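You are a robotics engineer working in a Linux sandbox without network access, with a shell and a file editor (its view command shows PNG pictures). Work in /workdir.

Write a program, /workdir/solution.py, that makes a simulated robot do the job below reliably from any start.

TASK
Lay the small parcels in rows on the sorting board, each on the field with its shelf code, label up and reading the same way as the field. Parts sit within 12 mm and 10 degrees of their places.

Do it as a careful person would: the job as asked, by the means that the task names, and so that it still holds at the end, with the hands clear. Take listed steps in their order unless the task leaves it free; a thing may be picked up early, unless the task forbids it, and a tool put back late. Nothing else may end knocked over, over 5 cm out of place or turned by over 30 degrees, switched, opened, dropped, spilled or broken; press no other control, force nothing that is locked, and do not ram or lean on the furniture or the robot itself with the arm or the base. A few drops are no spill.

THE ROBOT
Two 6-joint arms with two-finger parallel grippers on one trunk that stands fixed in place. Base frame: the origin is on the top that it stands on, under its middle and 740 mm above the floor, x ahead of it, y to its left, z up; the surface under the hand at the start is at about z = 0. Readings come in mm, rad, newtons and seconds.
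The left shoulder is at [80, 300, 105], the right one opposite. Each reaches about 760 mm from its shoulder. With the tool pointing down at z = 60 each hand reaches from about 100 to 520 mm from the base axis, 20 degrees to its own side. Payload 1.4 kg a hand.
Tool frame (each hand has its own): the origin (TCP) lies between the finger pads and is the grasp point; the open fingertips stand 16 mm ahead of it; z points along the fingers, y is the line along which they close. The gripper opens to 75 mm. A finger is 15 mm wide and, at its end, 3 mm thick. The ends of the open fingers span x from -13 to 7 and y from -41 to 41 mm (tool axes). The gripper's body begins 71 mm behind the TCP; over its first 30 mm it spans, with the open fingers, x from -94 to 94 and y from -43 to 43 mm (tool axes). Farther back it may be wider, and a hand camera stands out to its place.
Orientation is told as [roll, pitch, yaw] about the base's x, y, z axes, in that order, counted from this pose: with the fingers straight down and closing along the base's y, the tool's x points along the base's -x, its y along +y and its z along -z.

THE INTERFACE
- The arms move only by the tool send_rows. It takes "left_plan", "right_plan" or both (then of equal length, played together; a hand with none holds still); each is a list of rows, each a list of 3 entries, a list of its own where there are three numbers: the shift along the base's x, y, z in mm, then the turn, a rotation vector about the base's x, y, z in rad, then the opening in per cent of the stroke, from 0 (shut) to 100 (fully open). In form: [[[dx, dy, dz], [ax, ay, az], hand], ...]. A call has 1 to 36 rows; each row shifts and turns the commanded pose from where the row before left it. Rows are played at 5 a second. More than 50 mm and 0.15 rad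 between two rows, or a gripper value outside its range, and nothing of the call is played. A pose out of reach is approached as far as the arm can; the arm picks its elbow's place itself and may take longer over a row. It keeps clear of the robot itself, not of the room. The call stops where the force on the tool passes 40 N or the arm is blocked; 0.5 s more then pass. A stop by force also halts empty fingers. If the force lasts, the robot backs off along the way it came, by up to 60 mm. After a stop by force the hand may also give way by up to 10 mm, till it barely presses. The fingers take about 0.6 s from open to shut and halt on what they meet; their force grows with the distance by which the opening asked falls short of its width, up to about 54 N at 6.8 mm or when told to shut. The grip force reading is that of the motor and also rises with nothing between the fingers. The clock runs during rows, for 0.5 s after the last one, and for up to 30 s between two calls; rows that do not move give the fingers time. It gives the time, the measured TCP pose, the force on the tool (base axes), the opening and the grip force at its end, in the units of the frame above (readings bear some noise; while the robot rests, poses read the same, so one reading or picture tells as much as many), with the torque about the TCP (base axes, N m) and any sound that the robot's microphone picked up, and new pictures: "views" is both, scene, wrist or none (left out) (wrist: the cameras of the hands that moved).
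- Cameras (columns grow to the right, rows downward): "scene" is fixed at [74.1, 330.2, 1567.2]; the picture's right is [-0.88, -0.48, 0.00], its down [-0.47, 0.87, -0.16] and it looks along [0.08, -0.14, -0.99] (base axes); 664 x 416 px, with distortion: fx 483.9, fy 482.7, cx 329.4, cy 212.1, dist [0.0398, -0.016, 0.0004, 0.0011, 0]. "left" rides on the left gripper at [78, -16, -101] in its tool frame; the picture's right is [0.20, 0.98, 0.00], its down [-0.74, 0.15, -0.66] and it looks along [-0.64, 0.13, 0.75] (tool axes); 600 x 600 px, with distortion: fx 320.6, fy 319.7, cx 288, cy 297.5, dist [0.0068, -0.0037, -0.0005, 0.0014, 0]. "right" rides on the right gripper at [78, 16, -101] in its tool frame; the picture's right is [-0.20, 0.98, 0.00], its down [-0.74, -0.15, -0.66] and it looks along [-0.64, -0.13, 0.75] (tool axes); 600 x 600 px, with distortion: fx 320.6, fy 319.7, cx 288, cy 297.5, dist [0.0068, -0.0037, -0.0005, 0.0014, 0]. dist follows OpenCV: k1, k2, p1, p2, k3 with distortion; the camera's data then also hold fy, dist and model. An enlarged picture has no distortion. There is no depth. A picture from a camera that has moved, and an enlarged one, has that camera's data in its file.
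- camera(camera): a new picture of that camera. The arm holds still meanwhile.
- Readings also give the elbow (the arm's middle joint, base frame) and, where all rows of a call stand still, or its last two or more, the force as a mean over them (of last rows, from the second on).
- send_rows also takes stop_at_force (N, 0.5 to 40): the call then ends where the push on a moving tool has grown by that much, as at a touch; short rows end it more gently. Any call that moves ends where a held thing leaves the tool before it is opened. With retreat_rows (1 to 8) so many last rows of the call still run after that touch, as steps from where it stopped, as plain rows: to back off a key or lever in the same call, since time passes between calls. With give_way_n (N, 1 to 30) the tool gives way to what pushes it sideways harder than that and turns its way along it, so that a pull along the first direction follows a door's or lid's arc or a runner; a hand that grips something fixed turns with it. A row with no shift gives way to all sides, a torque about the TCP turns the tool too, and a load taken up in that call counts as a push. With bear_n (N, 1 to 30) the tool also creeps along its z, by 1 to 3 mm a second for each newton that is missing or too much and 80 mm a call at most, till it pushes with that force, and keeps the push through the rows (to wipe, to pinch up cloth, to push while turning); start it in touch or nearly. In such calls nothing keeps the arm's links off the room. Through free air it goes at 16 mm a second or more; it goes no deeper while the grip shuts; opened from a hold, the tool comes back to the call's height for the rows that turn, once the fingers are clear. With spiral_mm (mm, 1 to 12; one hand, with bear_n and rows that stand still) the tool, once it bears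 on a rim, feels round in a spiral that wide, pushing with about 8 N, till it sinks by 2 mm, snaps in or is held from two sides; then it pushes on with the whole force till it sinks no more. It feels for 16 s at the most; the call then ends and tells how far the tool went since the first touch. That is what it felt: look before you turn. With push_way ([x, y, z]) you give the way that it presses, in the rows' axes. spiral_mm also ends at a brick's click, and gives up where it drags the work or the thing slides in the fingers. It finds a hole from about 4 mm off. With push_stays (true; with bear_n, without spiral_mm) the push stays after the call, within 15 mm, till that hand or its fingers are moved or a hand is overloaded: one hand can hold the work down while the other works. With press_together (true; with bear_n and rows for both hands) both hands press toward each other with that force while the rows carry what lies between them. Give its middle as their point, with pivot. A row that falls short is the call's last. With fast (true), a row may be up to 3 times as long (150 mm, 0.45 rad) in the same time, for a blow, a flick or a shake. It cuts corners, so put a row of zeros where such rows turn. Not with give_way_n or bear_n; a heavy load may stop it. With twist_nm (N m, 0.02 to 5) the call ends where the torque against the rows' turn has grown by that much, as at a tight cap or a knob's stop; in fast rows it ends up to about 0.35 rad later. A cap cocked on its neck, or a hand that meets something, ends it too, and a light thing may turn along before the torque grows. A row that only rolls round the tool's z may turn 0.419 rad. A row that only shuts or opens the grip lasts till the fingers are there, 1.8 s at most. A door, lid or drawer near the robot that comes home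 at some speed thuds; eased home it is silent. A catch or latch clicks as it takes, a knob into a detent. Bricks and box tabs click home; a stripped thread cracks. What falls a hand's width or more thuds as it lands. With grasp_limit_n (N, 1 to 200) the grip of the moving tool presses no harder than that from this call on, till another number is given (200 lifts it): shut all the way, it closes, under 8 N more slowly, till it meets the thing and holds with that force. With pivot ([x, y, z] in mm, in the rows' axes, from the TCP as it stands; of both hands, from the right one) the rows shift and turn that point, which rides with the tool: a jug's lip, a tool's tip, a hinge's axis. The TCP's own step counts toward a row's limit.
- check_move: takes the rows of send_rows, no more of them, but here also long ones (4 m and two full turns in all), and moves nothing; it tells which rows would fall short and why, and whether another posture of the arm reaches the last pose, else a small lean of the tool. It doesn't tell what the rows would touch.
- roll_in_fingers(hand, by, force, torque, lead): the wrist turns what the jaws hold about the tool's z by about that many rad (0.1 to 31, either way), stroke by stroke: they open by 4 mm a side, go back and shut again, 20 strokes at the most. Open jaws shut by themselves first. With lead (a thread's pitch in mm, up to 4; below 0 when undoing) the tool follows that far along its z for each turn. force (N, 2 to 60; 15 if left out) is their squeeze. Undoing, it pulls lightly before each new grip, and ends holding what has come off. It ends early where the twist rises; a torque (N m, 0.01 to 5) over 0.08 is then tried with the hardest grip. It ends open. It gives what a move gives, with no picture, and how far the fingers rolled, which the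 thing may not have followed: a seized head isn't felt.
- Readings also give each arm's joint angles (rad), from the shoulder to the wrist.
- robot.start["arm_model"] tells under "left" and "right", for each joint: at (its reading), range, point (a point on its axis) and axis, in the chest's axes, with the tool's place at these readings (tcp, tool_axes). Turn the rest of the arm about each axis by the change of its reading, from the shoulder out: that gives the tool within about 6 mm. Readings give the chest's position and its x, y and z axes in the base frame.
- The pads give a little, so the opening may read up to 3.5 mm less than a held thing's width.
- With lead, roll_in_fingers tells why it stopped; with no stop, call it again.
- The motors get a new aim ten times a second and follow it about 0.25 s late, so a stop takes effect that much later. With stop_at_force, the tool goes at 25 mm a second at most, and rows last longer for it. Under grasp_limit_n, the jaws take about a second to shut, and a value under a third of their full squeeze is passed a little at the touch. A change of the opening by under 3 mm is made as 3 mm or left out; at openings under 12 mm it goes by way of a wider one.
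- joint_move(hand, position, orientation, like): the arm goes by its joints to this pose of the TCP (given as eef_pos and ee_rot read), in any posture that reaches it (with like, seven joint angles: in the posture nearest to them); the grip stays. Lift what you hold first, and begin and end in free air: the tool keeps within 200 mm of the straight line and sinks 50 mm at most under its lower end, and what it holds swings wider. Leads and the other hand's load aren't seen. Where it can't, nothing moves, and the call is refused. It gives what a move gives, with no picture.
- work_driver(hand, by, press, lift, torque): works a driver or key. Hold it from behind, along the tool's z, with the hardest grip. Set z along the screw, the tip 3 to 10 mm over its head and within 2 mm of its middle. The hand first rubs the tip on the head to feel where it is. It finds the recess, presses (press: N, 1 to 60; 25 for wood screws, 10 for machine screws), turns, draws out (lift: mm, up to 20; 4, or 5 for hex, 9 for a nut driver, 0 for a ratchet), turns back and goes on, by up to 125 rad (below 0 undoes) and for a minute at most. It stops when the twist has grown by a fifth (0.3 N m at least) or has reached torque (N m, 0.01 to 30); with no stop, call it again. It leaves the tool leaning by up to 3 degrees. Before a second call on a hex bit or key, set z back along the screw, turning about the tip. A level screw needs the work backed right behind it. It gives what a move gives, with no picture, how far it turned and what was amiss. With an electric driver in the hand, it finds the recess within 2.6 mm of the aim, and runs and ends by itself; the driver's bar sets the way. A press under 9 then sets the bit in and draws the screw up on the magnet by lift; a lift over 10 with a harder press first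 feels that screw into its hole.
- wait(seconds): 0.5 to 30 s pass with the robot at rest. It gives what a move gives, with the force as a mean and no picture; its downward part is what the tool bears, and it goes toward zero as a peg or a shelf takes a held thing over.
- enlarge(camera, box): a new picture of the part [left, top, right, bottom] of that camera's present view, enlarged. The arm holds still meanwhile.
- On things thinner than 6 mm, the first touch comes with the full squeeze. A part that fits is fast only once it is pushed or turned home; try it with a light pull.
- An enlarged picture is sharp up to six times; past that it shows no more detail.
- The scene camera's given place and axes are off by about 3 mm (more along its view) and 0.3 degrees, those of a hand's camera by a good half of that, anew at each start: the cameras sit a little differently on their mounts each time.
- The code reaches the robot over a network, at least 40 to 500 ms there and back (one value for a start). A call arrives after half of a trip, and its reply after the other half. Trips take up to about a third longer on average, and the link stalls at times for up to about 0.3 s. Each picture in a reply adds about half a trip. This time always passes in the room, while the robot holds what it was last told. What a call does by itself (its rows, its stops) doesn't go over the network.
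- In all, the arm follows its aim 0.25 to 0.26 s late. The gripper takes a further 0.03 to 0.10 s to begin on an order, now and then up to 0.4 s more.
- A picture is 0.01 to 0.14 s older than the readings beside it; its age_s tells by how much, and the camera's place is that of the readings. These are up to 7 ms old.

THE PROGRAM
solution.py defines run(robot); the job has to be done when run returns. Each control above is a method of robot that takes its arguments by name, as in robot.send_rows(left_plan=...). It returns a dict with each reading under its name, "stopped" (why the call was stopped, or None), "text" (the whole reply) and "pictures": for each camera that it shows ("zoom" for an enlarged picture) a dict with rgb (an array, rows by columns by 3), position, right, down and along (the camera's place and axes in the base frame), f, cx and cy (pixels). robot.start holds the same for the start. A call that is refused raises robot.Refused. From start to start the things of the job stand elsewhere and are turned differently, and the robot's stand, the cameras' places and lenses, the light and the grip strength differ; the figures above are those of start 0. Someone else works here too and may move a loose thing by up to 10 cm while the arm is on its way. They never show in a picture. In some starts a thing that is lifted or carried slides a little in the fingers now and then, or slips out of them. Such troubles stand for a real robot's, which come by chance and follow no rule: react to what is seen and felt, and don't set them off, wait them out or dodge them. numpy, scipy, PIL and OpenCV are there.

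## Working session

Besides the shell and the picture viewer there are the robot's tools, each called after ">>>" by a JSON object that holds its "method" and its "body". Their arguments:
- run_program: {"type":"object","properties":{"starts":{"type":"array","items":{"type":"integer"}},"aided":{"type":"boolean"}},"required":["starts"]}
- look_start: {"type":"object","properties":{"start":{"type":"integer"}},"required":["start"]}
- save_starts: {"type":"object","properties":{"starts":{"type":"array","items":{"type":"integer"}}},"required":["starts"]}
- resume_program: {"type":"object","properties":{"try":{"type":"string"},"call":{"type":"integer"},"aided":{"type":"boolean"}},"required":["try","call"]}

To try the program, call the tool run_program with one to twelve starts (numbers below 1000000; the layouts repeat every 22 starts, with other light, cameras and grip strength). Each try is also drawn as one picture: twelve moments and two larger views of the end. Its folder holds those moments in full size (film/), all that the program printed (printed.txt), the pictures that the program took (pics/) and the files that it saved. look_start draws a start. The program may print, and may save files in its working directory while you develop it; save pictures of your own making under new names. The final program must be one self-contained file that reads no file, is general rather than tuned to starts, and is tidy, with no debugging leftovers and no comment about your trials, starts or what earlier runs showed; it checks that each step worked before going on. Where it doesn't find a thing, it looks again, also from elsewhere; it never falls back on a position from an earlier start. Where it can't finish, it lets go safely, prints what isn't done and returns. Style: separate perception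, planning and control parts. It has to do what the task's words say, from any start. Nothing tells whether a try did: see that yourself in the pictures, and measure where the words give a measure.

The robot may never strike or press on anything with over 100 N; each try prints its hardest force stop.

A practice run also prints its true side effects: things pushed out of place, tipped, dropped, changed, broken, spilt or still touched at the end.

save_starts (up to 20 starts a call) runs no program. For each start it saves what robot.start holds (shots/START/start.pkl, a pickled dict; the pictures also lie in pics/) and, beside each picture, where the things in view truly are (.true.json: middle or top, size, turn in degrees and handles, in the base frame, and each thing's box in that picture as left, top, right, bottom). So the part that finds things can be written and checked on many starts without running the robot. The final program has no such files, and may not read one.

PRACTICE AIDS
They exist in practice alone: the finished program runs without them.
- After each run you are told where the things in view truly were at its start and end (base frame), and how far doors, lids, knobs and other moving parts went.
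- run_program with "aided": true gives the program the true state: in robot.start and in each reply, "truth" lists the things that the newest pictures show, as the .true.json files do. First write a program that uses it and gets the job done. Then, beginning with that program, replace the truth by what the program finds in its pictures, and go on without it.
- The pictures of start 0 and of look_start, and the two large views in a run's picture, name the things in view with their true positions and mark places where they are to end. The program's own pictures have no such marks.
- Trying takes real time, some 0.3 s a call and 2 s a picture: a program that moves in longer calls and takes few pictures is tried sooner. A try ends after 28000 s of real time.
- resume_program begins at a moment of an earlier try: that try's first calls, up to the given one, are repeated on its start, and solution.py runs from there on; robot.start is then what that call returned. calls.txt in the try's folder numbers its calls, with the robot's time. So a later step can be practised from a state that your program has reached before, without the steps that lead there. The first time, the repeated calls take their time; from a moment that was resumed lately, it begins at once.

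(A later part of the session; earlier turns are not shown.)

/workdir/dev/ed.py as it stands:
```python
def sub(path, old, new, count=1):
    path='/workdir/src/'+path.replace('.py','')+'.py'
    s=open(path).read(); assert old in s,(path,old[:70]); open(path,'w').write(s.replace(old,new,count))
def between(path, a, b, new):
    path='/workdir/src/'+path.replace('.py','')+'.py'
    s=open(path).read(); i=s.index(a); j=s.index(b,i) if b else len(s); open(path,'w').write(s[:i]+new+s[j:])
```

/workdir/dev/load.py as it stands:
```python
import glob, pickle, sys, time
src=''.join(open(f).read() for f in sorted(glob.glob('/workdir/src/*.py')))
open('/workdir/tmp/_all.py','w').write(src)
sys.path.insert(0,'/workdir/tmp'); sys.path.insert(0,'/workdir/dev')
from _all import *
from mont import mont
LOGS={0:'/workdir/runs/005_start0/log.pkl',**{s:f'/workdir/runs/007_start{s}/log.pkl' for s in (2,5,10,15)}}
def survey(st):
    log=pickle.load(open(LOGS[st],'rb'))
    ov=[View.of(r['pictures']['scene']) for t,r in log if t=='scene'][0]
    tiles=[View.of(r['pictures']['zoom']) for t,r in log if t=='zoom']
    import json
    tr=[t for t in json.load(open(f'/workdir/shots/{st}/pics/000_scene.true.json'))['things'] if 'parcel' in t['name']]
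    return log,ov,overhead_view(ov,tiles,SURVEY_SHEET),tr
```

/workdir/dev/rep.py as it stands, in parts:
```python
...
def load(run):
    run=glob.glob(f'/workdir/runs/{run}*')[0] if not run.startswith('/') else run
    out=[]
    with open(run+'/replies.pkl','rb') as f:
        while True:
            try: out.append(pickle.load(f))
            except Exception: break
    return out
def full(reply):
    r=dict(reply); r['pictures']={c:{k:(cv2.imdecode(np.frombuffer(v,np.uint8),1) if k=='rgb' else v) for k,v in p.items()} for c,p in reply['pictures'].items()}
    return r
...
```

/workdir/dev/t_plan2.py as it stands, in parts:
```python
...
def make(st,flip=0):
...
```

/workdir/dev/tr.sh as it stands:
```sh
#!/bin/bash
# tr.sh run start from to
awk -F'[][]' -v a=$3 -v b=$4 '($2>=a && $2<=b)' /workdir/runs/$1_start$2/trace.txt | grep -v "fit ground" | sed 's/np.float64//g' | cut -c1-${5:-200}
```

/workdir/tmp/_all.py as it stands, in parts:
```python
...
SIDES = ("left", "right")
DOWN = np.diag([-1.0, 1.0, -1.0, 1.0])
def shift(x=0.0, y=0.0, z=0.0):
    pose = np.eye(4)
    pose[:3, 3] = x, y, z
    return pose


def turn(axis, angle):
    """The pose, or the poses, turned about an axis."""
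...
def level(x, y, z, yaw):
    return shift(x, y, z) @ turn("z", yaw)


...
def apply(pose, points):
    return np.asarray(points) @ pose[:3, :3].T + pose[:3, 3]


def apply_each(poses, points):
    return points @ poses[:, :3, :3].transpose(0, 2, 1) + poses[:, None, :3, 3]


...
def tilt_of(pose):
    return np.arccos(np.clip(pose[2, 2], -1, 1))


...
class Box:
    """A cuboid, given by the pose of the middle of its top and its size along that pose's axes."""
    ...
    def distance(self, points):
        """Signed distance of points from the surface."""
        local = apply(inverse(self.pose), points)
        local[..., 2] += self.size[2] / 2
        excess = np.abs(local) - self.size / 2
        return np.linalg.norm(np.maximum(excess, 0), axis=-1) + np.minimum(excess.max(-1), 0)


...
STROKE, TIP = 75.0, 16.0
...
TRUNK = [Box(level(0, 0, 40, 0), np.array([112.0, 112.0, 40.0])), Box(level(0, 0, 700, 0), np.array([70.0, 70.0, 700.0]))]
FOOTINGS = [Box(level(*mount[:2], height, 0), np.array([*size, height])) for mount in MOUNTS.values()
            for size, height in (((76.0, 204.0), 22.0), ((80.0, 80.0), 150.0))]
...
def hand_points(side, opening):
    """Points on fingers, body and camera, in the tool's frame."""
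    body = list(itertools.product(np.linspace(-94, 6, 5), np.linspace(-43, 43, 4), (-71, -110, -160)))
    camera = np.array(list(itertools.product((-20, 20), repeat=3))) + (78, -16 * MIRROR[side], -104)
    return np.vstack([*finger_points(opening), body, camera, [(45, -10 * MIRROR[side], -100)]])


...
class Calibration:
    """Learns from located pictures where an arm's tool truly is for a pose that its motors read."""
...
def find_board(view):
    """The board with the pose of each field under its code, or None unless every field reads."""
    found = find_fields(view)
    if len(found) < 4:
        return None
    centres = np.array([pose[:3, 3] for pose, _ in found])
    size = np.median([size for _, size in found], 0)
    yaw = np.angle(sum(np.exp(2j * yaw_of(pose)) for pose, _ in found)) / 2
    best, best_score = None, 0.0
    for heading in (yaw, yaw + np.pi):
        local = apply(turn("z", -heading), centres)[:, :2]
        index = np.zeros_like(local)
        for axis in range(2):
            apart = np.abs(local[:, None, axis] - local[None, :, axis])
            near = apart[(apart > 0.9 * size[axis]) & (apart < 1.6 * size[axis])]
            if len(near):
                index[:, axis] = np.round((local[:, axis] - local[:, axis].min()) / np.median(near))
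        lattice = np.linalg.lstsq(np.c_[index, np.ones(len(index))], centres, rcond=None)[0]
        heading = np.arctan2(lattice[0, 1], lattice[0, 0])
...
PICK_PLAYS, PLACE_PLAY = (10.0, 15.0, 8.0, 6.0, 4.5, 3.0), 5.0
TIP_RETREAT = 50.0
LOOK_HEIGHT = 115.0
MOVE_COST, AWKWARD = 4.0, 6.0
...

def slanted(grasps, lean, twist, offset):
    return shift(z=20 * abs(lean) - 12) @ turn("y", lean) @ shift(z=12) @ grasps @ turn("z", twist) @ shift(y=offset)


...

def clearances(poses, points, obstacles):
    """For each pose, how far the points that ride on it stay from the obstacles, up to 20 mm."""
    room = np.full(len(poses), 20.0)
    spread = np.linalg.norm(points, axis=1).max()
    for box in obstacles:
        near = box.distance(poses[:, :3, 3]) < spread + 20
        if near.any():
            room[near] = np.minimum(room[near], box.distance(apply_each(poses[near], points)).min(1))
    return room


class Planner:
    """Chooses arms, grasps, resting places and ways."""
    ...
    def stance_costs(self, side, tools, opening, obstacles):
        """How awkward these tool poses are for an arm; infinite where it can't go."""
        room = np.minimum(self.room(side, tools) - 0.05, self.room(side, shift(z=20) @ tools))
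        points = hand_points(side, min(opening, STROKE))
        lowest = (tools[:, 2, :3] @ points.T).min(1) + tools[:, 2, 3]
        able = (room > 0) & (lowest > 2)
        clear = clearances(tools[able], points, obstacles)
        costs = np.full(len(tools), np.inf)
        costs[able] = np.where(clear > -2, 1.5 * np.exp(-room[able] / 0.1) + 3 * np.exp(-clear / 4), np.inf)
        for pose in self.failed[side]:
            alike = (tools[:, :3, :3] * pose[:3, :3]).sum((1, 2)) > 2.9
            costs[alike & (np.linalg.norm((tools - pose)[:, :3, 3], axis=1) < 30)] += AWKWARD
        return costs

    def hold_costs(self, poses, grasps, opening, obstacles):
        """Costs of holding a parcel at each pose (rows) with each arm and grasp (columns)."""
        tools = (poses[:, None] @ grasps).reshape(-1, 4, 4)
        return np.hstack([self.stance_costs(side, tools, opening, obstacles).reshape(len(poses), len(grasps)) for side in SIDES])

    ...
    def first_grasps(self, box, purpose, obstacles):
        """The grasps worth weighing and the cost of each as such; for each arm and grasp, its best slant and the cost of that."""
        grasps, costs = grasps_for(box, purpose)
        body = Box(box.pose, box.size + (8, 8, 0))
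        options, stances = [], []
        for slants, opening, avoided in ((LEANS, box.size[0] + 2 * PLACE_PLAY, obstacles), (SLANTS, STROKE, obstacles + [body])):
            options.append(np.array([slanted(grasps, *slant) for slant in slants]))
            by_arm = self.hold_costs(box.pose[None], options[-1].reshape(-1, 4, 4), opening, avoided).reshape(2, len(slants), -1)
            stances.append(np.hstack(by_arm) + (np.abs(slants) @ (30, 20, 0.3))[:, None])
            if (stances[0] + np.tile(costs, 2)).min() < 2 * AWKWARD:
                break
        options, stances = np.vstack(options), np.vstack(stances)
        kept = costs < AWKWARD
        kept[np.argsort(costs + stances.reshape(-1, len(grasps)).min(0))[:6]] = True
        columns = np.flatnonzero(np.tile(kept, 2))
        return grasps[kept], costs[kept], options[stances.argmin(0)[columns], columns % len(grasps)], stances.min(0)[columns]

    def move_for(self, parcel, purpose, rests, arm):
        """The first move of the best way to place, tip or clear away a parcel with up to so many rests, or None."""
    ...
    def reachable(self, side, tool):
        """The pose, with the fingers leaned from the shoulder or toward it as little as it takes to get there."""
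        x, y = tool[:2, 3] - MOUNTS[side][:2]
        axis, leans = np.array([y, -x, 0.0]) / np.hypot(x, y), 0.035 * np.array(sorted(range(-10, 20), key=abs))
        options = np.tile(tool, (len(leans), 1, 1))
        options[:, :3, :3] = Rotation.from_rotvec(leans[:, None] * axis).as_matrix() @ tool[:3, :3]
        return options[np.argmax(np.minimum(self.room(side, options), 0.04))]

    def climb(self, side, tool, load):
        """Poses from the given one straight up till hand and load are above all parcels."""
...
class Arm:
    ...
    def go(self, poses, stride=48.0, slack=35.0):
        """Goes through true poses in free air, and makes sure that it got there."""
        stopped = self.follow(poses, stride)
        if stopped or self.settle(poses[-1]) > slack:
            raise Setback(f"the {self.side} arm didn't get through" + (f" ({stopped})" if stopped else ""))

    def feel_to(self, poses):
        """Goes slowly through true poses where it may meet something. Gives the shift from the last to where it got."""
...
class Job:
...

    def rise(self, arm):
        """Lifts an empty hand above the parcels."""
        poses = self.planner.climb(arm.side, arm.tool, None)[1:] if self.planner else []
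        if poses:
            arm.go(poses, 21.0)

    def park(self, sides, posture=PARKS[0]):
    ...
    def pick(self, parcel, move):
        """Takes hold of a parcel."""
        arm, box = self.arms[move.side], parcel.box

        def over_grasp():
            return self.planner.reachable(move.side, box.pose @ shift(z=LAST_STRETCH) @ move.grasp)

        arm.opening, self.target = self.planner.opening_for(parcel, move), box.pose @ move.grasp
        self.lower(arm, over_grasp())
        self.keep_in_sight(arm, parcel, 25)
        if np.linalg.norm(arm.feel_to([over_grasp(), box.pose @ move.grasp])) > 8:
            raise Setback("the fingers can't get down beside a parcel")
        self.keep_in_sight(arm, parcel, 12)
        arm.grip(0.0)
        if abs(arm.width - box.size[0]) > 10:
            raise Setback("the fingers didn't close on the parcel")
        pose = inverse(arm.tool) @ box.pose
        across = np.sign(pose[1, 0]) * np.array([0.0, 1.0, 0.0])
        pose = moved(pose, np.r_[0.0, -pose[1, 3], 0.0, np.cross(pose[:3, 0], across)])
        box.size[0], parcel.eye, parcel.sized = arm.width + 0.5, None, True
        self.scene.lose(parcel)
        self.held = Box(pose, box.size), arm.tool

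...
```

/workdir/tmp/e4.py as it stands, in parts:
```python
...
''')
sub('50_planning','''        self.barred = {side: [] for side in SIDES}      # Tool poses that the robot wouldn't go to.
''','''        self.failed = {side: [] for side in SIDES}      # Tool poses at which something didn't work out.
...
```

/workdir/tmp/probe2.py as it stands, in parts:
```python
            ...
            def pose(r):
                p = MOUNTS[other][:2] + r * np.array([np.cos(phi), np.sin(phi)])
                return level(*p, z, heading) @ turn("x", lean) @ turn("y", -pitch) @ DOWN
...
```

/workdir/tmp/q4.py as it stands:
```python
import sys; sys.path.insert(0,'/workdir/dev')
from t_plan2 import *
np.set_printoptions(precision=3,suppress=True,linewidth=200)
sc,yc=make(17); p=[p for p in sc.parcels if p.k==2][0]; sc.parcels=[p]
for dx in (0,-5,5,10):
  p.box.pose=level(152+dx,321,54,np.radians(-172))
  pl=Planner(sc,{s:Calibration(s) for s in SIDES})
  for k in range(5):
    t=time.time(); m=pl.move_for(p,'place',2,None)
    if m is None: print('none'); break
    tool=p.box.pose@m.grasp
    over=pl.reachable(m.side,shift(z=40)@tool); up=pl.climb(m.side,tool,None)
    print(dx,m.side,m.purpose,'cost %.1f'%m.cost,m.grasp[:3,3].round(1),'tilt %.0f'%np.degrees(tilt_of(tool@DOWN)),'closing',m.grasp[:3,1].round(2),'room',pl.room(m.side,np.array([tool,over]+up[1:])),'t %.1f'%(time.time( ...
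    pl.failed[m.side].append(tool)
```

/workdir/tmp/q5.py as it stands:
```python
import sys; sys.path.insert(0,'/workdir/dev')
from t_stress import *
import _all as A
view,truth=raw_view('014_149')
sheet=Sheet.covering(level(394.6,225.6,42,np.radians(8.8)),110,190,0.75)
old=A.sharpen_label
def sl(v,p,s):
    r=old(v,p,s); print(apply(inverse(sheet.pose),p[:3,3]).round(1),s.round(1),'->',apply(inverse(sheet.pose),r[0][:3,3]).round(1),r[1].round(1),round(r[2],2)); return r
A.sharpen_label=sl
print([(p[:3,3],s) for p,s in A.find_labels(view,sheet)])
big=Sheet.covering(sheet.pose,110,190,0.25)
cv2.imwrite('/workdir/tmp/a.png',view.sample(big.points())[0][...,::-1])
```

```bash
cd /workdir; cat > tmp/e6.py <<'EOF'
import sys; sys.path.insert(0,'/workdir/dev')
from ed import *
sub('50_planning','''def slanted(grasps, lean, twist, offset):
    return shift(z=20 * abs(lean) - 12) @ turn("y", lean) @ shift(z=12) @ grasps @ turn("z", twist) @ shift(y=offset)
''','''def tip_heights(grasps, opening):
    """How high the two fingertips are for each tool pose."""
    return apply_each(grasps, np.array([(0, -opening / 2, TIP), (0, opening / 2, TIP)]))[..., 2]


def slanted(box, grasps, lean, twist, offset):
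    """The grasps at a slant, raised as far as keeps the lower finger off the ground."""
    poses = shift(z=-12) @ turn("y", lean) @ shift(z=12) @ grasps @ turn("z", twist) @ shift(y=offset)
    poses[:, 2, 3] += np.maximum(5 - box.size[2] - tip_heights(poses, STROKE).min(1), 0)
    return poses
''')
sub('50_planning','''        room = np.minimum(self.room(side, tools) - 0.05, self.room(side, shift(z=20) @ tools))
        points = hand_points(side, min(opening, STROKE))
        lowest = (tools[:, 2, :3] @ points.T).min(1) + tools[:, 2, 3]
        able = (room > 0) & (lowest > 2)
        clear = clearances(tools[able], points, obstacles)
        costs = np.full(len(tools), np.inf)
        costs[able] = np.where(clear > -2, 1.5 * np.exp(-room[able] / 0.1) + 3 * np.exp(-clear / 4), np.inf)
''','''        there, above = self.room(side, tools), self.room(side, shift(z=20) @ tools)
        points = hand_points(side, min(opening, STROKE))
        lowest = (tools[:, 2, :3] @ points.T).min(1) + tools[:, 2, 3]
        able = (there > 0.01) & (above > 0) & (lowest > 2)
        room, clear = np.minimum(there - 0.05, above)[able], clearances(tools[able], points, obstacles)
        costs = np.full(len(tools), np.inf)
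        costs[able] = np.where(clear > -2, 1.5 * np.exp(-room / 0.1) + 200 * np.maximum(-room, 0) + 3 * np.exp(-clear / 4), np.inf)
''')
sub('50_planning','''        body = Box(box.pose, box.size + (8, 8, 0))
''','''        body = Box(box.pose, box.size + (14, 14, 0))
''')
sub('50_planning','''            options.append(np.array([slanted(grasps, *slant) for slant in slants]))
            by_arm = self.hold_costs(box.pose[None], options[-1].reshape(-1, 4, 4), opening, avoided).reshape(2, len(slants), -1)
            stances.append(np.hstack(by_arm) + (np.abs(slants) @ (30, 20, 0.3))[:, None])
''','''            poses = np.vstack([slanted(box, grasps, *slant) for slant in slants])
            biting = np.tile(tip_heights(poses, box.size[0]).max(1) < -LEAST_BITE, 2)
            by_arm = np.where(biting, self.hold_costs(box.pose[None], poses, opening, avoided)[0], np.inf).reshape(2, len(slants), -1)
            options.append(poses.reshape(len(slants), -1, 4, 4))
            stances.append(np.hstack(by_arm) + (np.abs(slants) @ (30, 20, 0.3))[:, None])
''')
sub('50_planning','''TIP_RETREAT = 50.0
''','''LEAST_BITE, TIP_RETREAT = 9.0, 50.0
''')
sub('50_planning','''def clearances(poses''','''def step_aside(tool):
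    """The tool's pose a little higher, and farther from the part of the robot that is nearest to the hand."""
    middle = apply(tool, (0, 0, -70))
    away = middle[:2] - min(TRUNK + FOOTINGS, key=lambda box: box.distance(middle)).pose[:2, 3]
    return shift(*25 * away / np.linalg.norm(away), 12) @ tool


def clearances(poses''')
sub('70_job','''    def rise(self, arm):
        """Lifts an empty hand above the parcels."""
        poses = self.planner.climb(arm.side, arm.tool, None)[1:] if self.planner else []
        if poses:
            arm.go(poses, 21.0)
''','''    def rise(self, arm, escapes=4):
        """Lifts an empty hand above the parcels; where the straight way is barred, by way of a step aside."""
        poses = self.planner.climb(arm.side, arm.tool, None)[1:] if self.planner else []
        try:
            if poses:
                arm.go(poses, 21.0)
        except Setback:
            if not escapes:
                raise
            arm.feel_to([step_aside(arm.tool)])
            self.rise(arm, escapes - 1)
''')
sub('70_job','''        if np.linalg.norm(arm.feel_to([over_grasp(), box.pose @ move.grasp])) > 8:
''','''        if np.linalg.norm(arm.feel_to([over_grasp()] + [box.pose @ shift(z=z) @ move.grasp for z in (20, 0)])) > 8:
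''')
EOF
python3 tmp/e6.py && python3 tmp/q4.py; dev/tr.sh 014 105 205 235 200
```

```text
0 right rest cost 35.3 [  0.1  32.  -13. ] tilt 40 closing [ 0.96 -0.15  0.24] room [0.036 0.105 0.06  0.105 0.048 0.047 0.113] t 3.1
0 left rest cost 41.2 [ -9.1 -28.2 -13.4] tilt 12 closing [ 0.92 -0.38  0.04] room [0.039 0.041 0.052 0.041 0.031 0.04  0.041] t 2.6
0 right rest cost 41.3 [  0.1  32.  -13. ] tilt 40 closing [ 0.96 -0.15  0.24] room [0.036 0.105 0.06  0.105 0.048 0.047 0.113] t 2.7
0 left rest cost 42.6 [ -4.4 -32.  -14.7] tilt 22 closing [0.94 0.   0.34] room [ 0.01  -0.01   0.023 -0.01  -0.027 -0.021 -0.017] t 2.9
0 left rest cost 43.1 [ -4.2  30.2 -13.9] tilt 28 closing [-0.91 -0.37 -0.19] room [ 0.061 -0.017  0.025 -0.017 -0.042 -0.036 -0.034] t 2.5
-5 right rest cost 39.1 [ -4.7  32.8 -14.2] tilt 40 closing [ 0.96 -0.15  0.24] room [0.035 0.048 0.056 0.048 0.058 0.057 0.113] t 2.5
-5 right rest cost 45.1 [ -4.7  32.8 -14.2] tilt 40 closing [ 0.96 -0.15  0.24] room [0.035 0.048 0.056 0.048 0.058 0.057 0.113] t 2.5
-5 left rest cost 49.5 [ -8.8 -30.1  -1.4] tilt 20 closing [ 0.87 -0.39  0.32] room [0.039 0.033 0.04  0.033 0.032 0.04 ] t 2.7
-5 right rest cost 51.1 [ -4.7  32.8 -14.2] tilt 40 closing [ 0.96 -0.15  0.24] room [0.035 0.048 0.056 0.048 0.058 0.057 0.113] t 2.9
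-5 left rest cost 55.5 [ -8.8 -30.1  -1.4] tilt 20 closing [ 0.87 -0.39  0.32] room [0.039 0.033 0.04  0.033 0.032 0.04 ] t 2.9
5 right rest cost 32.1 [ -4.9  32.8 -13.6] tilt 40 closing [ 0.98 -0.15  0.13] room [0.056 0.08  0.067 0.08  0.097 0.116] t 3.2
5 left rest cost 35.5 [ -4.6 -30.1 -12.7] tilt 10 closing [ 0.92 -0.38 -0.07] room [0.03  0.054 0.045 0.054 0.041 0.04 ] t 2.7
5 left rest cost 35.7 [ -4.4 -14.1 -14.3] tilt 28 closing [ 0.94 -0.19  0.27] room [ 0.034 -0.016  0.019 -0.016 -0.035 -0.026 -0.018] t 3.0
5 right rest cost 38.1 [ -4.9  32.8 -13.6] tilt 40 closing [ 0.98 -0.15  0.13] room [0.056 0.08  0.067 0.08  0.097 0.116] t 2.9
5 left rest cost 40.1 [ -4.4  30.2 -13.4] tilt 24 closing [-0.93 -0.37 -0.09] room [ 0.058  0.009  0.053  0.009 -0.015 -0.008] t 2.6
10 right rest cost 28.1 [ -0.  32. -13.] tilt 40 closing [ 0.98 -0.15  0.13] room [0.056 0.08  0.067 0.08  0.097 0.116] t 2.9
10 left rest cost 31.8 [ -4.6 -30.1 -12.7] tilt 10 closing [ 0.92 -0.38 -0.07] room [0.047 0.077 0.05  0.077 0.05  0.058] t 3.0
10 left rest cost 32.1 [ -4.4 -14.1 -14.3] tilt 28 closing [ 0.94 -0.19  0.27] room [ 0.058  0.007  0.04   0.007 -0.01  -0.002  0.009] t 3.0
10 right rest cost 34.1 [ -0.  32. -13.] tilt 40 closing [ 0.98 -0.15  0.13] room [0.056 0.08  0.067 0.08  0.097 0.116] t 2.6
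10 left rest cost 35.9 [ -8.6 -16.9 -16.9] tilt 28 closing [0.9  0.19 0.4 ] room [0.047 0.035 0.054 0.035 0.018 0.026 0.028] t 3.0
[205]    rows r 3 t=450.7 F [1.7, 2.0, -0.6] w 49.4 31.3  
[205]    -> (379.0,-140.0,116.2 y-0.2 t10.1) err [ 0.1  1.  -0.7] [-0.7  0.6  0.1]
[206]    located r (378.7,-136.8,116.1 y-7.6 t8.9) miss [-0.3  2.2  0.6] [0.  0.7 0.2]
[206]      fit label ag 0.89 area 0.83 [ 0.1 -0.7  0.7] [-0.1 -0.6  0. ]
[207]    rows r 4 t=452.9 F [1.7, 1.4, 0.8] w 49.4 31.4  
[207]    -> (378.7,-139.2,76.6 y0.7 t9.5) err [ 0.7 -1.1  1.1] [ 0.2 -0.4 -0.2]
[208]    rows r 8 t=455.5 F [0.1, 0.3, 0.4] w 49.4 31.2  
[208]    -> (378.7,-139.2,36.6 y0.7 t9.5) err [-0.2 -1.2  3. ] [ 0.2 -0.7 -0.1]
[209]    rows r 1 t=456.4 F [-1.8, -1.5, -1.0] w 59.4 0.0  
[210]    rows r 6 t=458.3 F [-1.0, 0.1, -0.9] w 59.4 0.0  
[210]    -> (378.4,-140.3,120.0 y0.8 t9.8) err [ 0.3 -0.8 -4.2] [ 0.   0.2 -0. ]
[211]    located r (379.0,-141.4,116.0 y0.9 t9.7) miss [ 0.3 -0.4  0.2] [ 0.  -0.1 -0.1]
[211]      fit label ag 0.97 area 1.00 [-2.3 -0.4  0.1] [0.2 0.8 0.2]
[211]   examine 11-4 -> ('(375.3,-141.6,52.8 y89.9 t0.0)', [49.9, 84.3, 47.8], [(35, '11-4'), (30, '11-1')]) true 11-4 [373.0, -136.0, 29.0] y90.0 t0
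[211] MOVE 8-3 place left rest from (152.8,321.1,42.0 y-172.5 t0.0) to (275.0,105.0,42.0 y135.0 t0.0) grasp (-9.2,-15.0,5.5 y179.8 t28.0) cost 32.4 real 918
[212]    rows r 2 t=463.2 F [-0.8, 0.2, -0.9] w 59.4 0.1  
[212]    -> (379.0,-141.5,120.0 y0.9 t9.7) err [-0.   0.   0.2] [-0. -0. -0.]
[213]    rows r 29 t=469.7 F [0.8, 0.6, -2.3] w 74.5 0.0  
[214]    rows l 11 t=472.7 F [-1.7, 0.5, 2.9] w 74.5 0.1  
[214]    -> (159.9,337.2,132.4 y-150.6 t20.7) err [-0.9  2.5 -2.1] [ 0.5 -0.  -0.1]
[215]    located l (160.6,337.0,128.8 y-149.1 t23.2) miss [ 1.6 -2.6 -1.6] [-1.4 -2.3  0. ]
[215]      fit label ag 0.96 area 1.00 [ 3.6 -7.1  7.3] [0.2 1.7 0. ]
[215]   examine 8-3 -> ('(156.4,313.7,50.9 y-172.5 t0.0)', [44.4, 86.2, 50.9], [(28, '8-3'), (24, '11-3')]) true 8-3 [152.0, 321.0, 27.0] y-172.0 t0
[216]    rows l 12 t=478.8 F [-1.6, -0.3, 0.4] w 74.5 0.1  
[216]    -> (159.0,327.3,82.3 y7.7 t40.1) err [ 2.2 -2.1 -0.9] [-0.2 -0.7  0.4]
[217]      fit label ag 0.97 area 1.00 [-2.3  0.6  2.5] [ 0.3 -0.2 -0.4]
[217]    sight (154.0,314.3,53.4 y-172.9 t0.0) true 8-3 [152.0, 321.0, 27.0] y-172.0 t0
[218]    rows l 8 t=481.7 F [1.6, 2.0, 5.9] w 74.8 0.7  
[218]    -> (156.8,327.9,44.8 y51.3 t24.1) err [-5.2 -0.4  7.3] [-0.4  2.8 -0.4]
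[219]    rows l 3 t=483.0 F [-0.7, 1.8, 5.1] w 74.8 0.9  
[219]    -> (156.8,327.9,44.8 y51.3 t24.1) err [-10.4  -6.7   3.9] [-1.4  2.8 -0.6]
[220]    rows l 2 t=484.2 F [0.9, 1.1, 4.7] w 74.8 0.4  
[220]    -> (136.0,314.6,52.7 y35.4 t29.3) err [ 8.2  5.4 -3.8] [ 1.  -2.5  0.5]
[220] SETBACK the fingers can't get down beside a parcel
[221]    rows l 8 t=485.2 F [2.1, 2.1, 3.4] w 74.8 0.2  {'left hand out of reach, approached as far as the arm can': "row 1 (row 1: the arm would meet the robot's body; short by 4.0 mm and 0.052 rad)"
[222]    rows l 7 t=486.1 F [2.5, 2.7, 4.1] w 74.5 0.1  {'left hand out of reach, approached as far as the arm can': "row 1 (row 1: the arm would meet the robot's body; short by 11.0 mm and 0.14 rad)"
[222]    -> (144.2,319.9,136.2 y-138.4 t26.4) err [  3.4   1.9 -83.9] [-7.2 31.7  0.2]
[222] SETBACK the left arm didn't get through (out of reach)
[223]    rows l 8 t=487.1 F [2.6, 1.1, 3.0] w 74.5 0.0  {'left hand out of reach, approached as far as the arm can': "row 1 (row 1: the arm would meet the robot's body; short by 12.0 mm and 0.105 rad)
[224]    rows l 7 t=488.0 F [2.5, 2.5, 4.2] w 74.5 0.0  {'left hand out of reach, approached as far as the arm can': "row 1 (row 1: the arm would meet the robot's body; short by 11.0 mm and 0.105 rad)
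[224]    -> (147.5,321.9,137.0 y-152.0 t23.1) err [ -0.   -0.1 -84.7] [-6.9 27.3 -0. ]
[224] SETBACK the left arm didn't get through (out of reach)
[225]    rows l 8 t=488.9 F [2.3, 2.5, 4.2] w 74.8 0.3  {'left hand out of reach, approached as far as the arm can': "row 1 (row 1: the arm would meet the robot's body; short by 11.0 mm and 0.105 rad)
[226]    rows l 7 t=489.8 F [1.9, 1.7, 3.8] w 74.8 0.1  {'left hand out of reach, approached as far as the arm can': "row 1 (row 1: the arm would meet the robot's body; short by 11.0 mm and 0.105 rad)
[226]    -> (147.5,321.8,137.0 y-152.3 t23.1) err [  0.    0.1 -84.8] [-6.7 27.1  0. ]
[226] SETBACK the left arm didn't get through (out of reach)
[227]    rows l 8 t=490.7 F [2.2, 1.9, 4.3] w 74.8 0.5  {'left hand out of reach, approached as far as the arm can': "row 1 (row 1: the arm would meet the robot's body; short by 11.0 mm and 0.105 rad)
[228]    rows l 7 t=491.7 F [2.3, 2.3, 3.6] w 74.8 0.3  {'left hand out of reach, approached as far as the arm can': "row 1 (row 1: the arm would meet the robot's body; short by 11.0 mm and 0.105 rad)
[228]    -> (147.5,321.8,137.1 y-151.8 t23.2) err [  0.  -0. -85.] [-6.8 27.2  0.1]
[228] SETBACK the left arm didn't get through (out of reach)
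[229]    rows l 8 t=492.6 F [2.5, 2.6, 3.5] w 74.8 0.6  {'left hand out of reach, approached as far as the arm can': "row 1 (row 1: the arm would meet the robot's body; short by 11.0 mm and 0.105 rad)
[230]    rows l 7 t=493.5 F [2.5, 1.9, 4.3] w 74.8 0.3  {'left hand out of reach, approached as far as the arm can': "row 1 (row 1: the arm would meet the robot's body; short by 10.0 mm and 0.105 rad)
[230]    -> (147.5,321.8,137.1 y-151.9 t23.2) err [  0.   0. -85.] [-6.8 27.2 -0. ]
[230] SETBACK the left arm didn't get through (out of reach)
[231]    rows l 8 t=494.6 F [2.3, 1.8, 2.8] w 74.8 0.1  {'left hand out of reach, approached as far as the arm can': "row 1 (row 1: the arm would meet the robot's body; short by 9.0 mm and 0.105 rad)"
[232]    rows l 7 t=495.5 F [2.1, 2.0, 3.2] w 74.8 0.0  {'left hand out of reach, approached as far as the arm can': "row 1 (row 1: the arm would meet the robot's body; short by 11.0 mm and 0.105 rad)
[232]    -> (147.5,321.8,137.1 y-151.9 t23.2) err [ -0.   -0.  -85.1] [-6.8 27.2  0. ]
[232] SETBACK the left arm didn't get through (out of reach)
[233]    rows l 8 t=496.5 F [2.3, 2.0, 4.6] w 74.8 0.4  {'left hand out of reach, approached as far as the arm can': "row 1 (row 1: the arm would meet the robot's body; short by 11.0 mm and 0.105 rad)
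[234]    rows l 7 t=497.4 F [3.1, 2.4, 3.9] w 74.8 0.0  {'left hand out of reach, approached as far as the arm can': "row 1 (row 1: the arm would meet the robot's body; short by 11.0 mm and 0.105 rad)
[234]    -> (147.5,321.8,137.1 y-151.9 t23.2) err [ -0.   -0.  -85.2] [-6.8 27.2  0. ]
[234] SETBACK the left arm didn't get through (out of reach)
[235]    rows l 8 t=498.4 F [2.5, 2.3, 3.4] w 74.8 0.7  {'left hand out of reach, approached as far as the arm can': "row 1 (row 1: the arm would meet the robot's body; short by 11.0 mm and 0.105 rad)
```

```bash
cd /workdir; cat > tmp/e7.py <<'EOF'
import sys; sys.path.insert(0,'/workdir/dev')
from ed import *
sub('50_planning','''            return None
        wide, narrow =''','''            return None
        if slant_costs.min() > AWKWARD:
            for column in np.flatnonzero(np.isfinite(slant_costs)):
                side = SIDES[column // len(grasps)]
                way = np.array(self.climb(side, box.pose @ slants[column], None))
                slant_costs[column] += 400 * max(0.03 - self.room(side, way).min(), 0)
        wide, narrow =''')
EOF
python3 tmp/e7.py; cat dev/mk_cals.py; cat > tmp/q6.py <<'EOF'
import sys; sys.path.insert(0,'/workdir/dev')
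from t_plan2 import *
np.set_printoptions(precision=3,suppress=True,linewidth=200)
cals=pickle.load(open('/workdir/tmp/cals.pkl','rb'))
print(type(cals),len(cals)); 
k=next(iter(cals)); print(k if not isinstance(cals,dict) else (k,cals[k]))
EOF
python3 tmp/q6.py
```

```text
"""Calibrations as learnt in the runs, in the true base frame."""
import sys; sys.path.insert(0,'/workdir/dev')
from t_replay import *
from t_stress import RUNS
np.set_printoptions(precision=1,suppress=True,linewidth=200)
out={}
for run in RUNS:
    off,keep=pickle.load(open(f'/workdir/tmp/ds/{run}.pkl','rb')); log=lo('/workdir/runs/'+run.replace('_','_start'))
    if len(keep)<10: continue
    cal={s:Calibration(s) for s in SIDES}
    for d in keep: cal[d['side']].learn(read_at(log,d['n'],d['side'])[0],d['tool'])
    out[run]=(off,{s:c.errors for s,c in cal.items()})
    msg=[]
    for s in SIDES:
        t=shift(*off)@level(152,321*MIRROR[s],50,np.pi/2)@DOWN
        msg.append(forward(s,cal[s].joints(t))[:3,3]-t[:3,3]+off)
    print(run,off,'read - true near the foot',*msg,'base',cal['left'].errors[:3],cal['right'].errors[:3])
pickle.dump(out,open('/workdir/tmp/cals.pkl','wb'))
<class 'dict'> 18
('009_1', (array([-0.037,  3.172, -0.   ]), {'left': array([-8.06 ,  9.395,  0.683,  0.003, -0.016,  0.005,  0.001,  0.013, -0.009, -0.044, -0.03 ,  0.02 ,  0.001,  0.005,  0.012,  1.561, -0.664, -0.528]), 'right': array([11.72 ,  5.527, -2.64 ,  0.001, -0.012,  0.006, -0.006,  0.007,  0.002,  0.042, -0.01 ,  0.036,  0.003,  0.009,  0.011,  0.845, -0.695, -0.292])}))
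```

```bash
cd /workdir; cat > tmp/q6.py <<'EOF'
import sys; sys.path.insert(0,'/workdir/dev')
from t_plan2 import *
np.set_printoptions(precision=3,suppress=True,linewidth=200)
cals=pickle.load(open('/workdir/tmp/cals.pkl','rb'))
sc,yc=make(17); p=[p for p in sc.parcels if p.k==2][0]; sc.parcels=[p]
for run,(off,err) in cals.items():
  cal={s:Calibration(s) for s in SIDES}
  for s in SIDES: cal[s].errors=err[s]
  for h in (42,54):
    p.box.pose=level(152+off[0],321+off[1],h,np.radians(-172)); p.box.size[2]=h
    pl=Planner(sc,cal)
    t=time.time(); m=pl.move_for(p,'place',2,None)
    if m is None: print(run,h,'none'); continue
    tool=p.box.pose@m.grasp
    over=pl.reachable(m.side,shift(z=40)@tool); up=pl.climb(m.side,tool,None)
    print(run,h,m.side,m.purpose,'cost %.1f'%m.cost,m.grasp[:3,3].round(1),'tilt %.0f'%np.degrees(tilt_of(tool@DOWN)),'closing',m.grasp[:3,1].round(2),'room',pl.room(m.side,np.array([tool,over]+up[1:])),'t %.1f'%(time.time()-t))
EOF
python3 tmp/q6.py
```

```text
009_1 42 left rest cost 44.7 [ -8.1 -28.2  -8. ] tilt 22 closing [ 0.84 -0.38  0.38] room [0.047 0.044 0.069 0.044 0.029 0.027 0.036] t 3.1
009_1 54 left rest cost 54.5 [-7.6 30.1 -0.1] tilt 17 closing [-0.91 -0.38 -0.15] room [0.055 0.005 0.024 0.005 0.008 0.022 0.024] t 2.4
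009_10 42 left rest cost 41.9 [ -9.1 -28.2 -13.4] tilt 12 closing [ 0.92 -0.38  0.04] room [0.047 0.055 0.054 0.055 0.032 0.024 0.031] t 2.5
009_10 54 right place cost 42.9 [ -4.7  32.8 -14.2] tilt 40 closing [ 0.96 -0.15  0.24] room [0.025 0.062 0.07  0.062 0.076 0.094 0.077] t 2.5
009_11 42 right rest cost 28.4 [  0.1  32.  -13. ] tilt 40 closing [0.99 0.   0.12] room [0.065 0.114 0.088 0.114 0.053 0.06  0.127] t 2.4
009_11 54 left rest cost 41.2 [ -7.9 -32.   -0.6] tilt 24 closing [0.97 0.   0.24] room [0.057 0.02  0.035 0.02  0.025 0.03  0.041 0.042] t 2.6
009_12 42 right place cost 42.1 [-9.8 33.5 -0.3] tilt 40 closing [ 0.98 -0.15  0.13] room [0.03  0.049 0.04  0.049 0.066 0.056] t 2.9
009_12 54 left rest cost 44.1 [ -9.2 -28.2 -12.3] tilt 10 closing [ 0.92 -0.38 -0.07] room [0.023 0.057 0.042 0.057 0.042 0.048] t 2.9
009_15 42 right rest cost 32.0 [  0.1  32.  -13. ] tilt 40 closing [ 0.96 -0.15  0.24] room [0.075 0.05  0.083 0.05  0.065 0.071 0.105] t 2.7
009_15 54 right rest cost 34.3 [ -0.  32. -13.] tilt 40 closing [ 0.92 -0.3   0.25] room [0.077 0.097 0.078 0.097 0.106 0.106 0.087] t 3.5
009_2 42 right rest cost 30.0 [ -4.8  32.  -13.6] tilt 40 closing [0.99 0.   0.12] room [0.06  0.057 0.076 0.057 0.072 0.077 0.139] t 3.2
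009_2 54 right rest cost 30.5 [ -0.  32. -13.] tilt 40 closing [ 0.98 -0.15  0.13] room [0.059 0.088 0.074 0.088 0.106 0.123] t 3.3
009_22 42 left rest cost 46.3 [ -8.1 -28.2  -8. ] tilt 22 closing [ 0.84 -0.38  0.38] room [0.035 0.074 0.058 0.074 0.064 0.041 0.044] t 2.9
009_22 54 right place cost 47.7 [ -4.7  32.8 -14.2] tilt 40 closing [ 0.96 -0.15  0.24] room [0.012 0.018 0.019 0.018 0.035 0.041 0.045] t 3.0
009_5 42 right rest cost 31.8 [ -4.8  32.  -13.6] tilt 40 closing [0.99 0.   0.12] room [0.043 0.049 0.066 0.049 0.066 0.073 0.134] t 3.0
009_5 54 right rest cost 32.1 [ -4.9  32.8 -13.6] tilt 40 closing [ 0.98 -0.15  0.13] room [0.056 0.084 0.064 0.084 0.094 0.103] t 2.7
011_13 42 left rest cost 47.6 [ -8.3 -28.1 -10.1] tilt 20 closing [ 0.87 -0.39  0.32] room [0.061 0.042 0.064 0.042 0.02  0.02  0.028] t 2.9
011_13 54 left rest cost 47.1 [ -7.6 -30.1  -0.5] tilt 14 closing [ 0.89 -0.39  0.22] room [0.049 0.022 0.041 0.022 0.022 0.029] t 2.5
011_14 42 right rest cost 47.7 [-9.8 33.5 -0.3] tilt 40 closing [ 0.98 -0.15  0.13] room [0.025 0.053 0.041 0.053 0.064 0.082] t 3.1
011_14 54 right place cost 44.9 [-7.9 35.  -0.5] tilt 40 closing [ 0.94 -0.3   0.14] room [0.06  0.084 0.071 0.084 0.101 0.093] t 3.0
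011_16 42 left rest cost 44.4 [ -8.1 -28.2  -8. ] tilt 22 closing [ 0.84 -0.38  0.38] room [0.043 0.062 0.06  0.062 0.045 0.047 0.048] t 3.0
011_16 54 left rest cost 47.2 [ -8.8 -30.1  -1.4] tilt 20 closing [ 0.87 -0.39  0.32] room [0.052 0.047 0.071 0.047 0.044 0.04 ] t 3.1
011_17 42 right rest cost 33.7 [  0.1  32.  -13. ] tilt 40 closing [ 0.96 -0.15  0.24] room [0.061 0.06  0.068 0.06  0.074 0.079 0.111] t 3.2
011_17 54 left rest cost 35.2 [ -4.6 -30.1 -12.7] tilt 10 closing [ 0.92 -0.38 -0.07] room [0.031 0.075 0.042 0.075 0.045 0.051] t 3.2
011_18 42 left rest cost 47.1 [ -8.1 -28.2  -8. ] tilt 22 closing [ 0.84 -0.38  0.38] room [0.031 0.067 0.042 0.067 0.045 0.04  0.042] t 4.0
011_18 54 left rest cost 47.7 [-12.6 -30.   -1.7] tilt 14 closing [ 0.95 -0.2   0.23] room [0.033 0.043 0.072 0.043 0.048 0.047] t 3.2
011_19 42 right rest cost 36.9 [ -4.9  32.8 -13.6] tilt 40 closing [ 0.98 -0.15  0.13] room [0.029 0.053 0.041 0.053 0.069 0.084 0.105] t 3.1
011_19 54 right place cost 35.0 [ -4.9  32.8 -13.6] tilt 40 closing [ 0.98 -0.15  0.13] room [0.036 0.063 0.048 0.063 0.083 0.105] t 3.0
011_4 42 right rest cost 29.4 [  0.1  32.  -13. ] tilt 40 closing [0.99 0.   0.12] room [0.05  0.049 0.065 0.049 0.063 0.068 0.13 ] t 2.8
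011_4 54 right rest cost 29.3 [  0.1  32.  -13. ] tilt 40 closing [0.99 0.   0.12] room [0.059 0.096 0.073 0.096 0.116 0.13 ] t 2.5
011_6 42 right place cost 39.3 [-9.8 33.5 -0.3] tilt 40 closing [ 0.98 -0.15  0.13] room [0.039 0.049 0.052 0.049 0.059 0.077] t 2.8
011_6 54 right place cost 44.2 [-7.9 35.  -0.5] tilt 40 closing [ 0.94 -0.3   0.14] room [0.055 0.053 0.041 0.053 0.069 0.074] t 3.1
011_7 42 right rest cost 34.2 [  0.1  32.  -13. ] tilt 40 closing [ 0.96 -0.15  0.24] room [0.041 0.08  0.059 0.08  0.091 0.093 0.124] t 3.2
011_7 54 right rest cost 32.9 [ -4.9  32.8 -13.6] tilt 40 closing [ 0.98 -0.15  0.13] room [0.047 0.077 0.06  0.077 0.097 0.12 ] t 3.5
011_9 42 left rest cost 44.3 [ -8.1 -28.2  -8. ] tilt 22 closing [ 0.84 -0.38  0.38] room [0.044 0.058 0.077 0.058 0.055 0.041 0.048] t 3.2
011_9 54 left rest cost 46.2 [ -7.5 -30.1  -0.8] tilt 17 closing [ 0.88 -0.38  0.28] room [0.039 0.049 0.061 0.049 0.043 0.049] t 3.3
```

```bash
cd /workdir; python3 tmp/q5.py; cat src/25_reading.py | head -140
```

```text
[  0.  -15.4   0. ] [37.5 98.2] -> [ -0.  -12.4   0. ] [37.5 91.8] 0.39
[  0.  -13.5   0. ] [36. 93.] -> [ -0.  -12.4   0. ] [37.5 91.8] 0.39
[-0.3 -0.9  0. ] [36.  66.6] -> [-0.1  0.   0. ] [37.5 66.6] 0.62
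[(array([394.52507569, 225.63564319,  42.        ]), array([37.5473814 , 66.64255714]))]
# ======================================================================================
# Perception: reading codes
# ======================================================================================

# Pen paths of the characters in a box 10 wide and 20 high, y downward, as written and as printed.
WRITTEN = {
    "0": [(5, 0), (1, 3), (0, 10), (1, 17), (5, 20), (9, 17), (10, 10), (9, 3), (5, 0)],
    "1": [(5, 0), (5, 20)],
    "2": [(0, 4), (2, 1), (5, 0), (8, 2), (9, 6), (5, 13), (0, 20), (10, 20)],
    "3": [(0, 2), (4, 0), (8, 2), (8, 6), (3, 9), (8, 11), (10, 15), (7, 19), (3, 20), (0, 18)],
    "4": [(10, 13), (0, 13), (7.5, 0), (7.5, 20)],
    "5": [(9, 0), (2, 0), (1, 8.5), (5, 7.5), (9, 10), (10, 15), (7, 19), (3, 20), (0, 18)],
    "6": [(8, 0), (4, 2), (1, 8), (0, 14), (2, 19), (5, 20), (9, 18), (10, 13), (6, 10), (3, 11), (1, 13)],
    "7": [(0, 0), (10, 0), (4, 20)],
    "8": [(5, 0), (1, 2), (1, 6), (5, 9.5), (9, 13), (9, 18), (5, 20), (1, 18), (1, 13), (5, 9.5),
          (9, 6), (9, 2), (5, 0)],
    "9": [(9, 7), (5, 10), (1, 8), (0, 4), (4, 0), (8, 1), (10, 5), (8, 14), (5, 20)],
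    "-": [(1, 11), (9, 11)],
}
PRINTED = {
    "0": [(3, 0), (0, 2), (0, 18), (3, 20), (7, 20), (10, 18), (10, 2), (7, 0), (3, 0)],
    "1": [(0, 3), (8, 0), (8, 20), (10, 20), (10, 0)],
    "2": [(0, 5), (0, 2), (3, 0), (7, 0), (10, 2), (10, 6), (1, 16), (0, 20), (10, 20)],
    "3": [(0, 4), (0, 2), (3, 0), (7, 0), (10, 2), (10, 6), (5, 9), (10, 12), (10, 18), (7, 20), (3, 20),
          (0, 18), (0, 15)],
    "4": [(10, 15), (0, 15), (4, 0), (8, 0), (8, 20)],
    "5": [(9, 0), (0, 0), (0, 9), (4, 7), (8, 7), (10, 9), (10, 18), (7, 20), (3, 20), (0, 18), (0, 15)],
    "6": [(10, 3), (7, 0), (3, 0), (0, 2), (0, 18), (3, 20), (7, 20), (10, 18), (10, 11), (7, 9), (0, 9.5)],
    "7": [(0, 0), (10, 0), (10, 3), (4, 13), (3, 20)],
    "8": [(3, 0), (0, 2), (0, 6), (5, 9), (10, 12), (10, 18), (7, 20), (3, 20), (0, 18), (0, 12), (5, 9),
          (10, 6), (10, 2), (7, 0), (3, 0)],
    "9": [(0, 17), (3, 20), (7, 20), (10, 18), (10, 2), (7, 0), (3, 0), (0, 2), (0, 9), (3, 11), (10, 10.5)],
}
READ_PITCH = 0.5
DIRECTIONS = 8


def stroke_maps(ink):
    """For each direction, how much every pixel looks like part of a pen stroke running that way."""
    maps = []
    along, across = np.meshgrid(np.arange(-8, 9), np.arange(-8, 9))
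    for angle in np.arange(DIRECTIONS) * np.pi / DIRECTIONS:
        u = along * np.cos(angle) + across * np.sin(angle)
        v = across * np.cos(angle) - along * np.sin(angle)
        core = np.exp(-u * u / 12.0 - v * v / 2.0)
        flank = np.exp(-u * u / 12.0 - (np.abs(v) - 4) ** 2 / 2.0)
        maps.append(cv2.filter2D(ink, -1, (core / core.sum() - flank / flank.sum()).astype(np.float32)))
    maps = np.array(maps)
    maps = np.where(maps > 0.7 * maps.max(0), maps, 0)
    return np.array([cv2.dilate(np.minimum(m / 0.45, 1.0), disc(1)) for m in maps]) - 0.5


def glyph_scores(maps, character, height):
    """The best fit of a character of this height for each place of its middle."""
    pad = int(height)
    padded = np.pad(maps, ((0, 0), (pad, pad), (pad, pad)), constant_values=-0.5)
    rows, columns = maps.shape[1:]
    best = np.full((rows, columns), -1e3, np.float32)
    widths = (0.45,) if character in "1-" else (0.36, 0.45, 0.55)
    for width, slant in itertools.product(widths, (-0.06, 0.04, 0.14)):
        path = (np.array(WRITTEN[character], float) - (5, 10)) * (width * height / 10, height / 20)
        path[:, 0] -= slant * path[:, 1]
        total = np.zeros((rows, columns), np.float32)
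        for start, end in zip(path[:-1], path[1:]):
            length = np.linalg.norm(end - start)
            count = int(np.ceil(length / 4))
            direction = int(round(np.arctan2(*(end - start)[::-1]) / np.pi * DIRECTIONS)) % DIRECTIONS
            for part in (np.arange(count) + 0.5) / count:
                x, y = np.round(start + part * (end - start)).astype(int) + pad
                total += padded[direction, y:y + rows, x:x + columns] * np.float32(length / count)
        best = np.maximum(best, total)
    return best * READ_PITCH


def code_scores(ink, codes, heights):
    """For each code, how many mm of pen stroke it explains when written across the image."""
    maps = stroke_maps(ink)
    scores = dict.fromkeys(codes, -1e3)
    for height in np.array(heights) / READ_PITCH:
        slack = np.ones((2 * int(0.08 * height) + 1, 1), np.uint8)
        glyphs = {c: cv2.dilate(glyph_scores(maps, c, height), slack) for c in set("".join(codes))}
        for code in codes:
            total = glyphs[code[0]]
            for before, character in zip(code, code[1:]):
                room = sum(0.1 if c == "1" else 0.2 for c in (before, character)) * height
                reach = np.full_like(total, -1e3)
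                for step in range(int(room), min(int(room + 0.45 * height), total.shape[1])):
                    reach[:, step:] = np.maximum(reach[:, step:], total[:, :-step])
                total = reach + glyphs[character]
            scores[code] = max(scores[code], float(total.max()))
    return scores


def ink_of(rgb, reach):
    """Darkness from 0 to 1 against the paper found within so many pixels."""
    grey = rgb.astype(np.float32).mean(-1)
    paper = blur(cv2.dilate(blur(grey, 1.5), disc(reach)), reach / 2)
    dark = 1 - grey / np.maximum(paper, 1.0)
    return np.clip(dark / max(np.percentile(dark, 98), 0.3), 0, 1).astype(np.float32)


def read_label(rgb, codes):
    """Scores of the codes for the handwriting on a label taken as upright."""
    return code_scores(ink_of(rgb, 9)[:int(0.55 * len(rgb))], codes, (14.5, 16.5, 18.5, 21.0))


def printed_digits(view, pose):
    """For each tall character printed at this place, from left to right, its likeness to the ten digits."""
    sheet = Sheet.covering(pose, 46, 23, 0.25)
    ink = ink_of(view.sample(sheet.points())[0], 24)
    stats = cv2.connectedComponentsWithStats(morph(ink > 0.55, cv2.MORPH_ERODE, 3).astype(np.uint8))[2]
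    forms = []
    for path in PRINTED.values():
        form = np.zeros((100, 50), np.uint8)
        cv2.polylines(form, [np.round(np.array(path) * (3, 4.2) + (10, 8)).astype(np.int32)], False, 1, 17)
        forms.append(blur(form, 2).ravel())
    digits = []
    for x, y, width, height, _ in sorted(stats[1:].tolist()):
        if height * sheet.pitch > 12:
            crop = ink[max(y - 3, 0):y + height + 3, max(x - 3, 0):x + width + 3]
            digits.append(np.corrcoef(cv2.resize(crop, (50, 100)).ravel(), forms)[0, 1:])
    return digits


def read_row(view, poses):
    """The codes of a row of fields, which share a shelf number, and how well they read."""
    strips = [printed_digits(view, pose) for pose in poses]
    if len({len(strip) for strip in strips}) > 1 or len(strips[0]) < 2 or len(strips) > 10:
        return [], 0.0
    strips = np.nan_to_num(np.array(strips))
    shelf = strips[:, :-1].mean(0)
    index, places = linear_sum_assignment(-strips[:, -1])
    codes = ["".join(map(str, shelf.argmax(1))) + f"-{place}" for place in places]
    return codes, float(shelf.max(1).mean() + strips[index, -1, places].mean())
```

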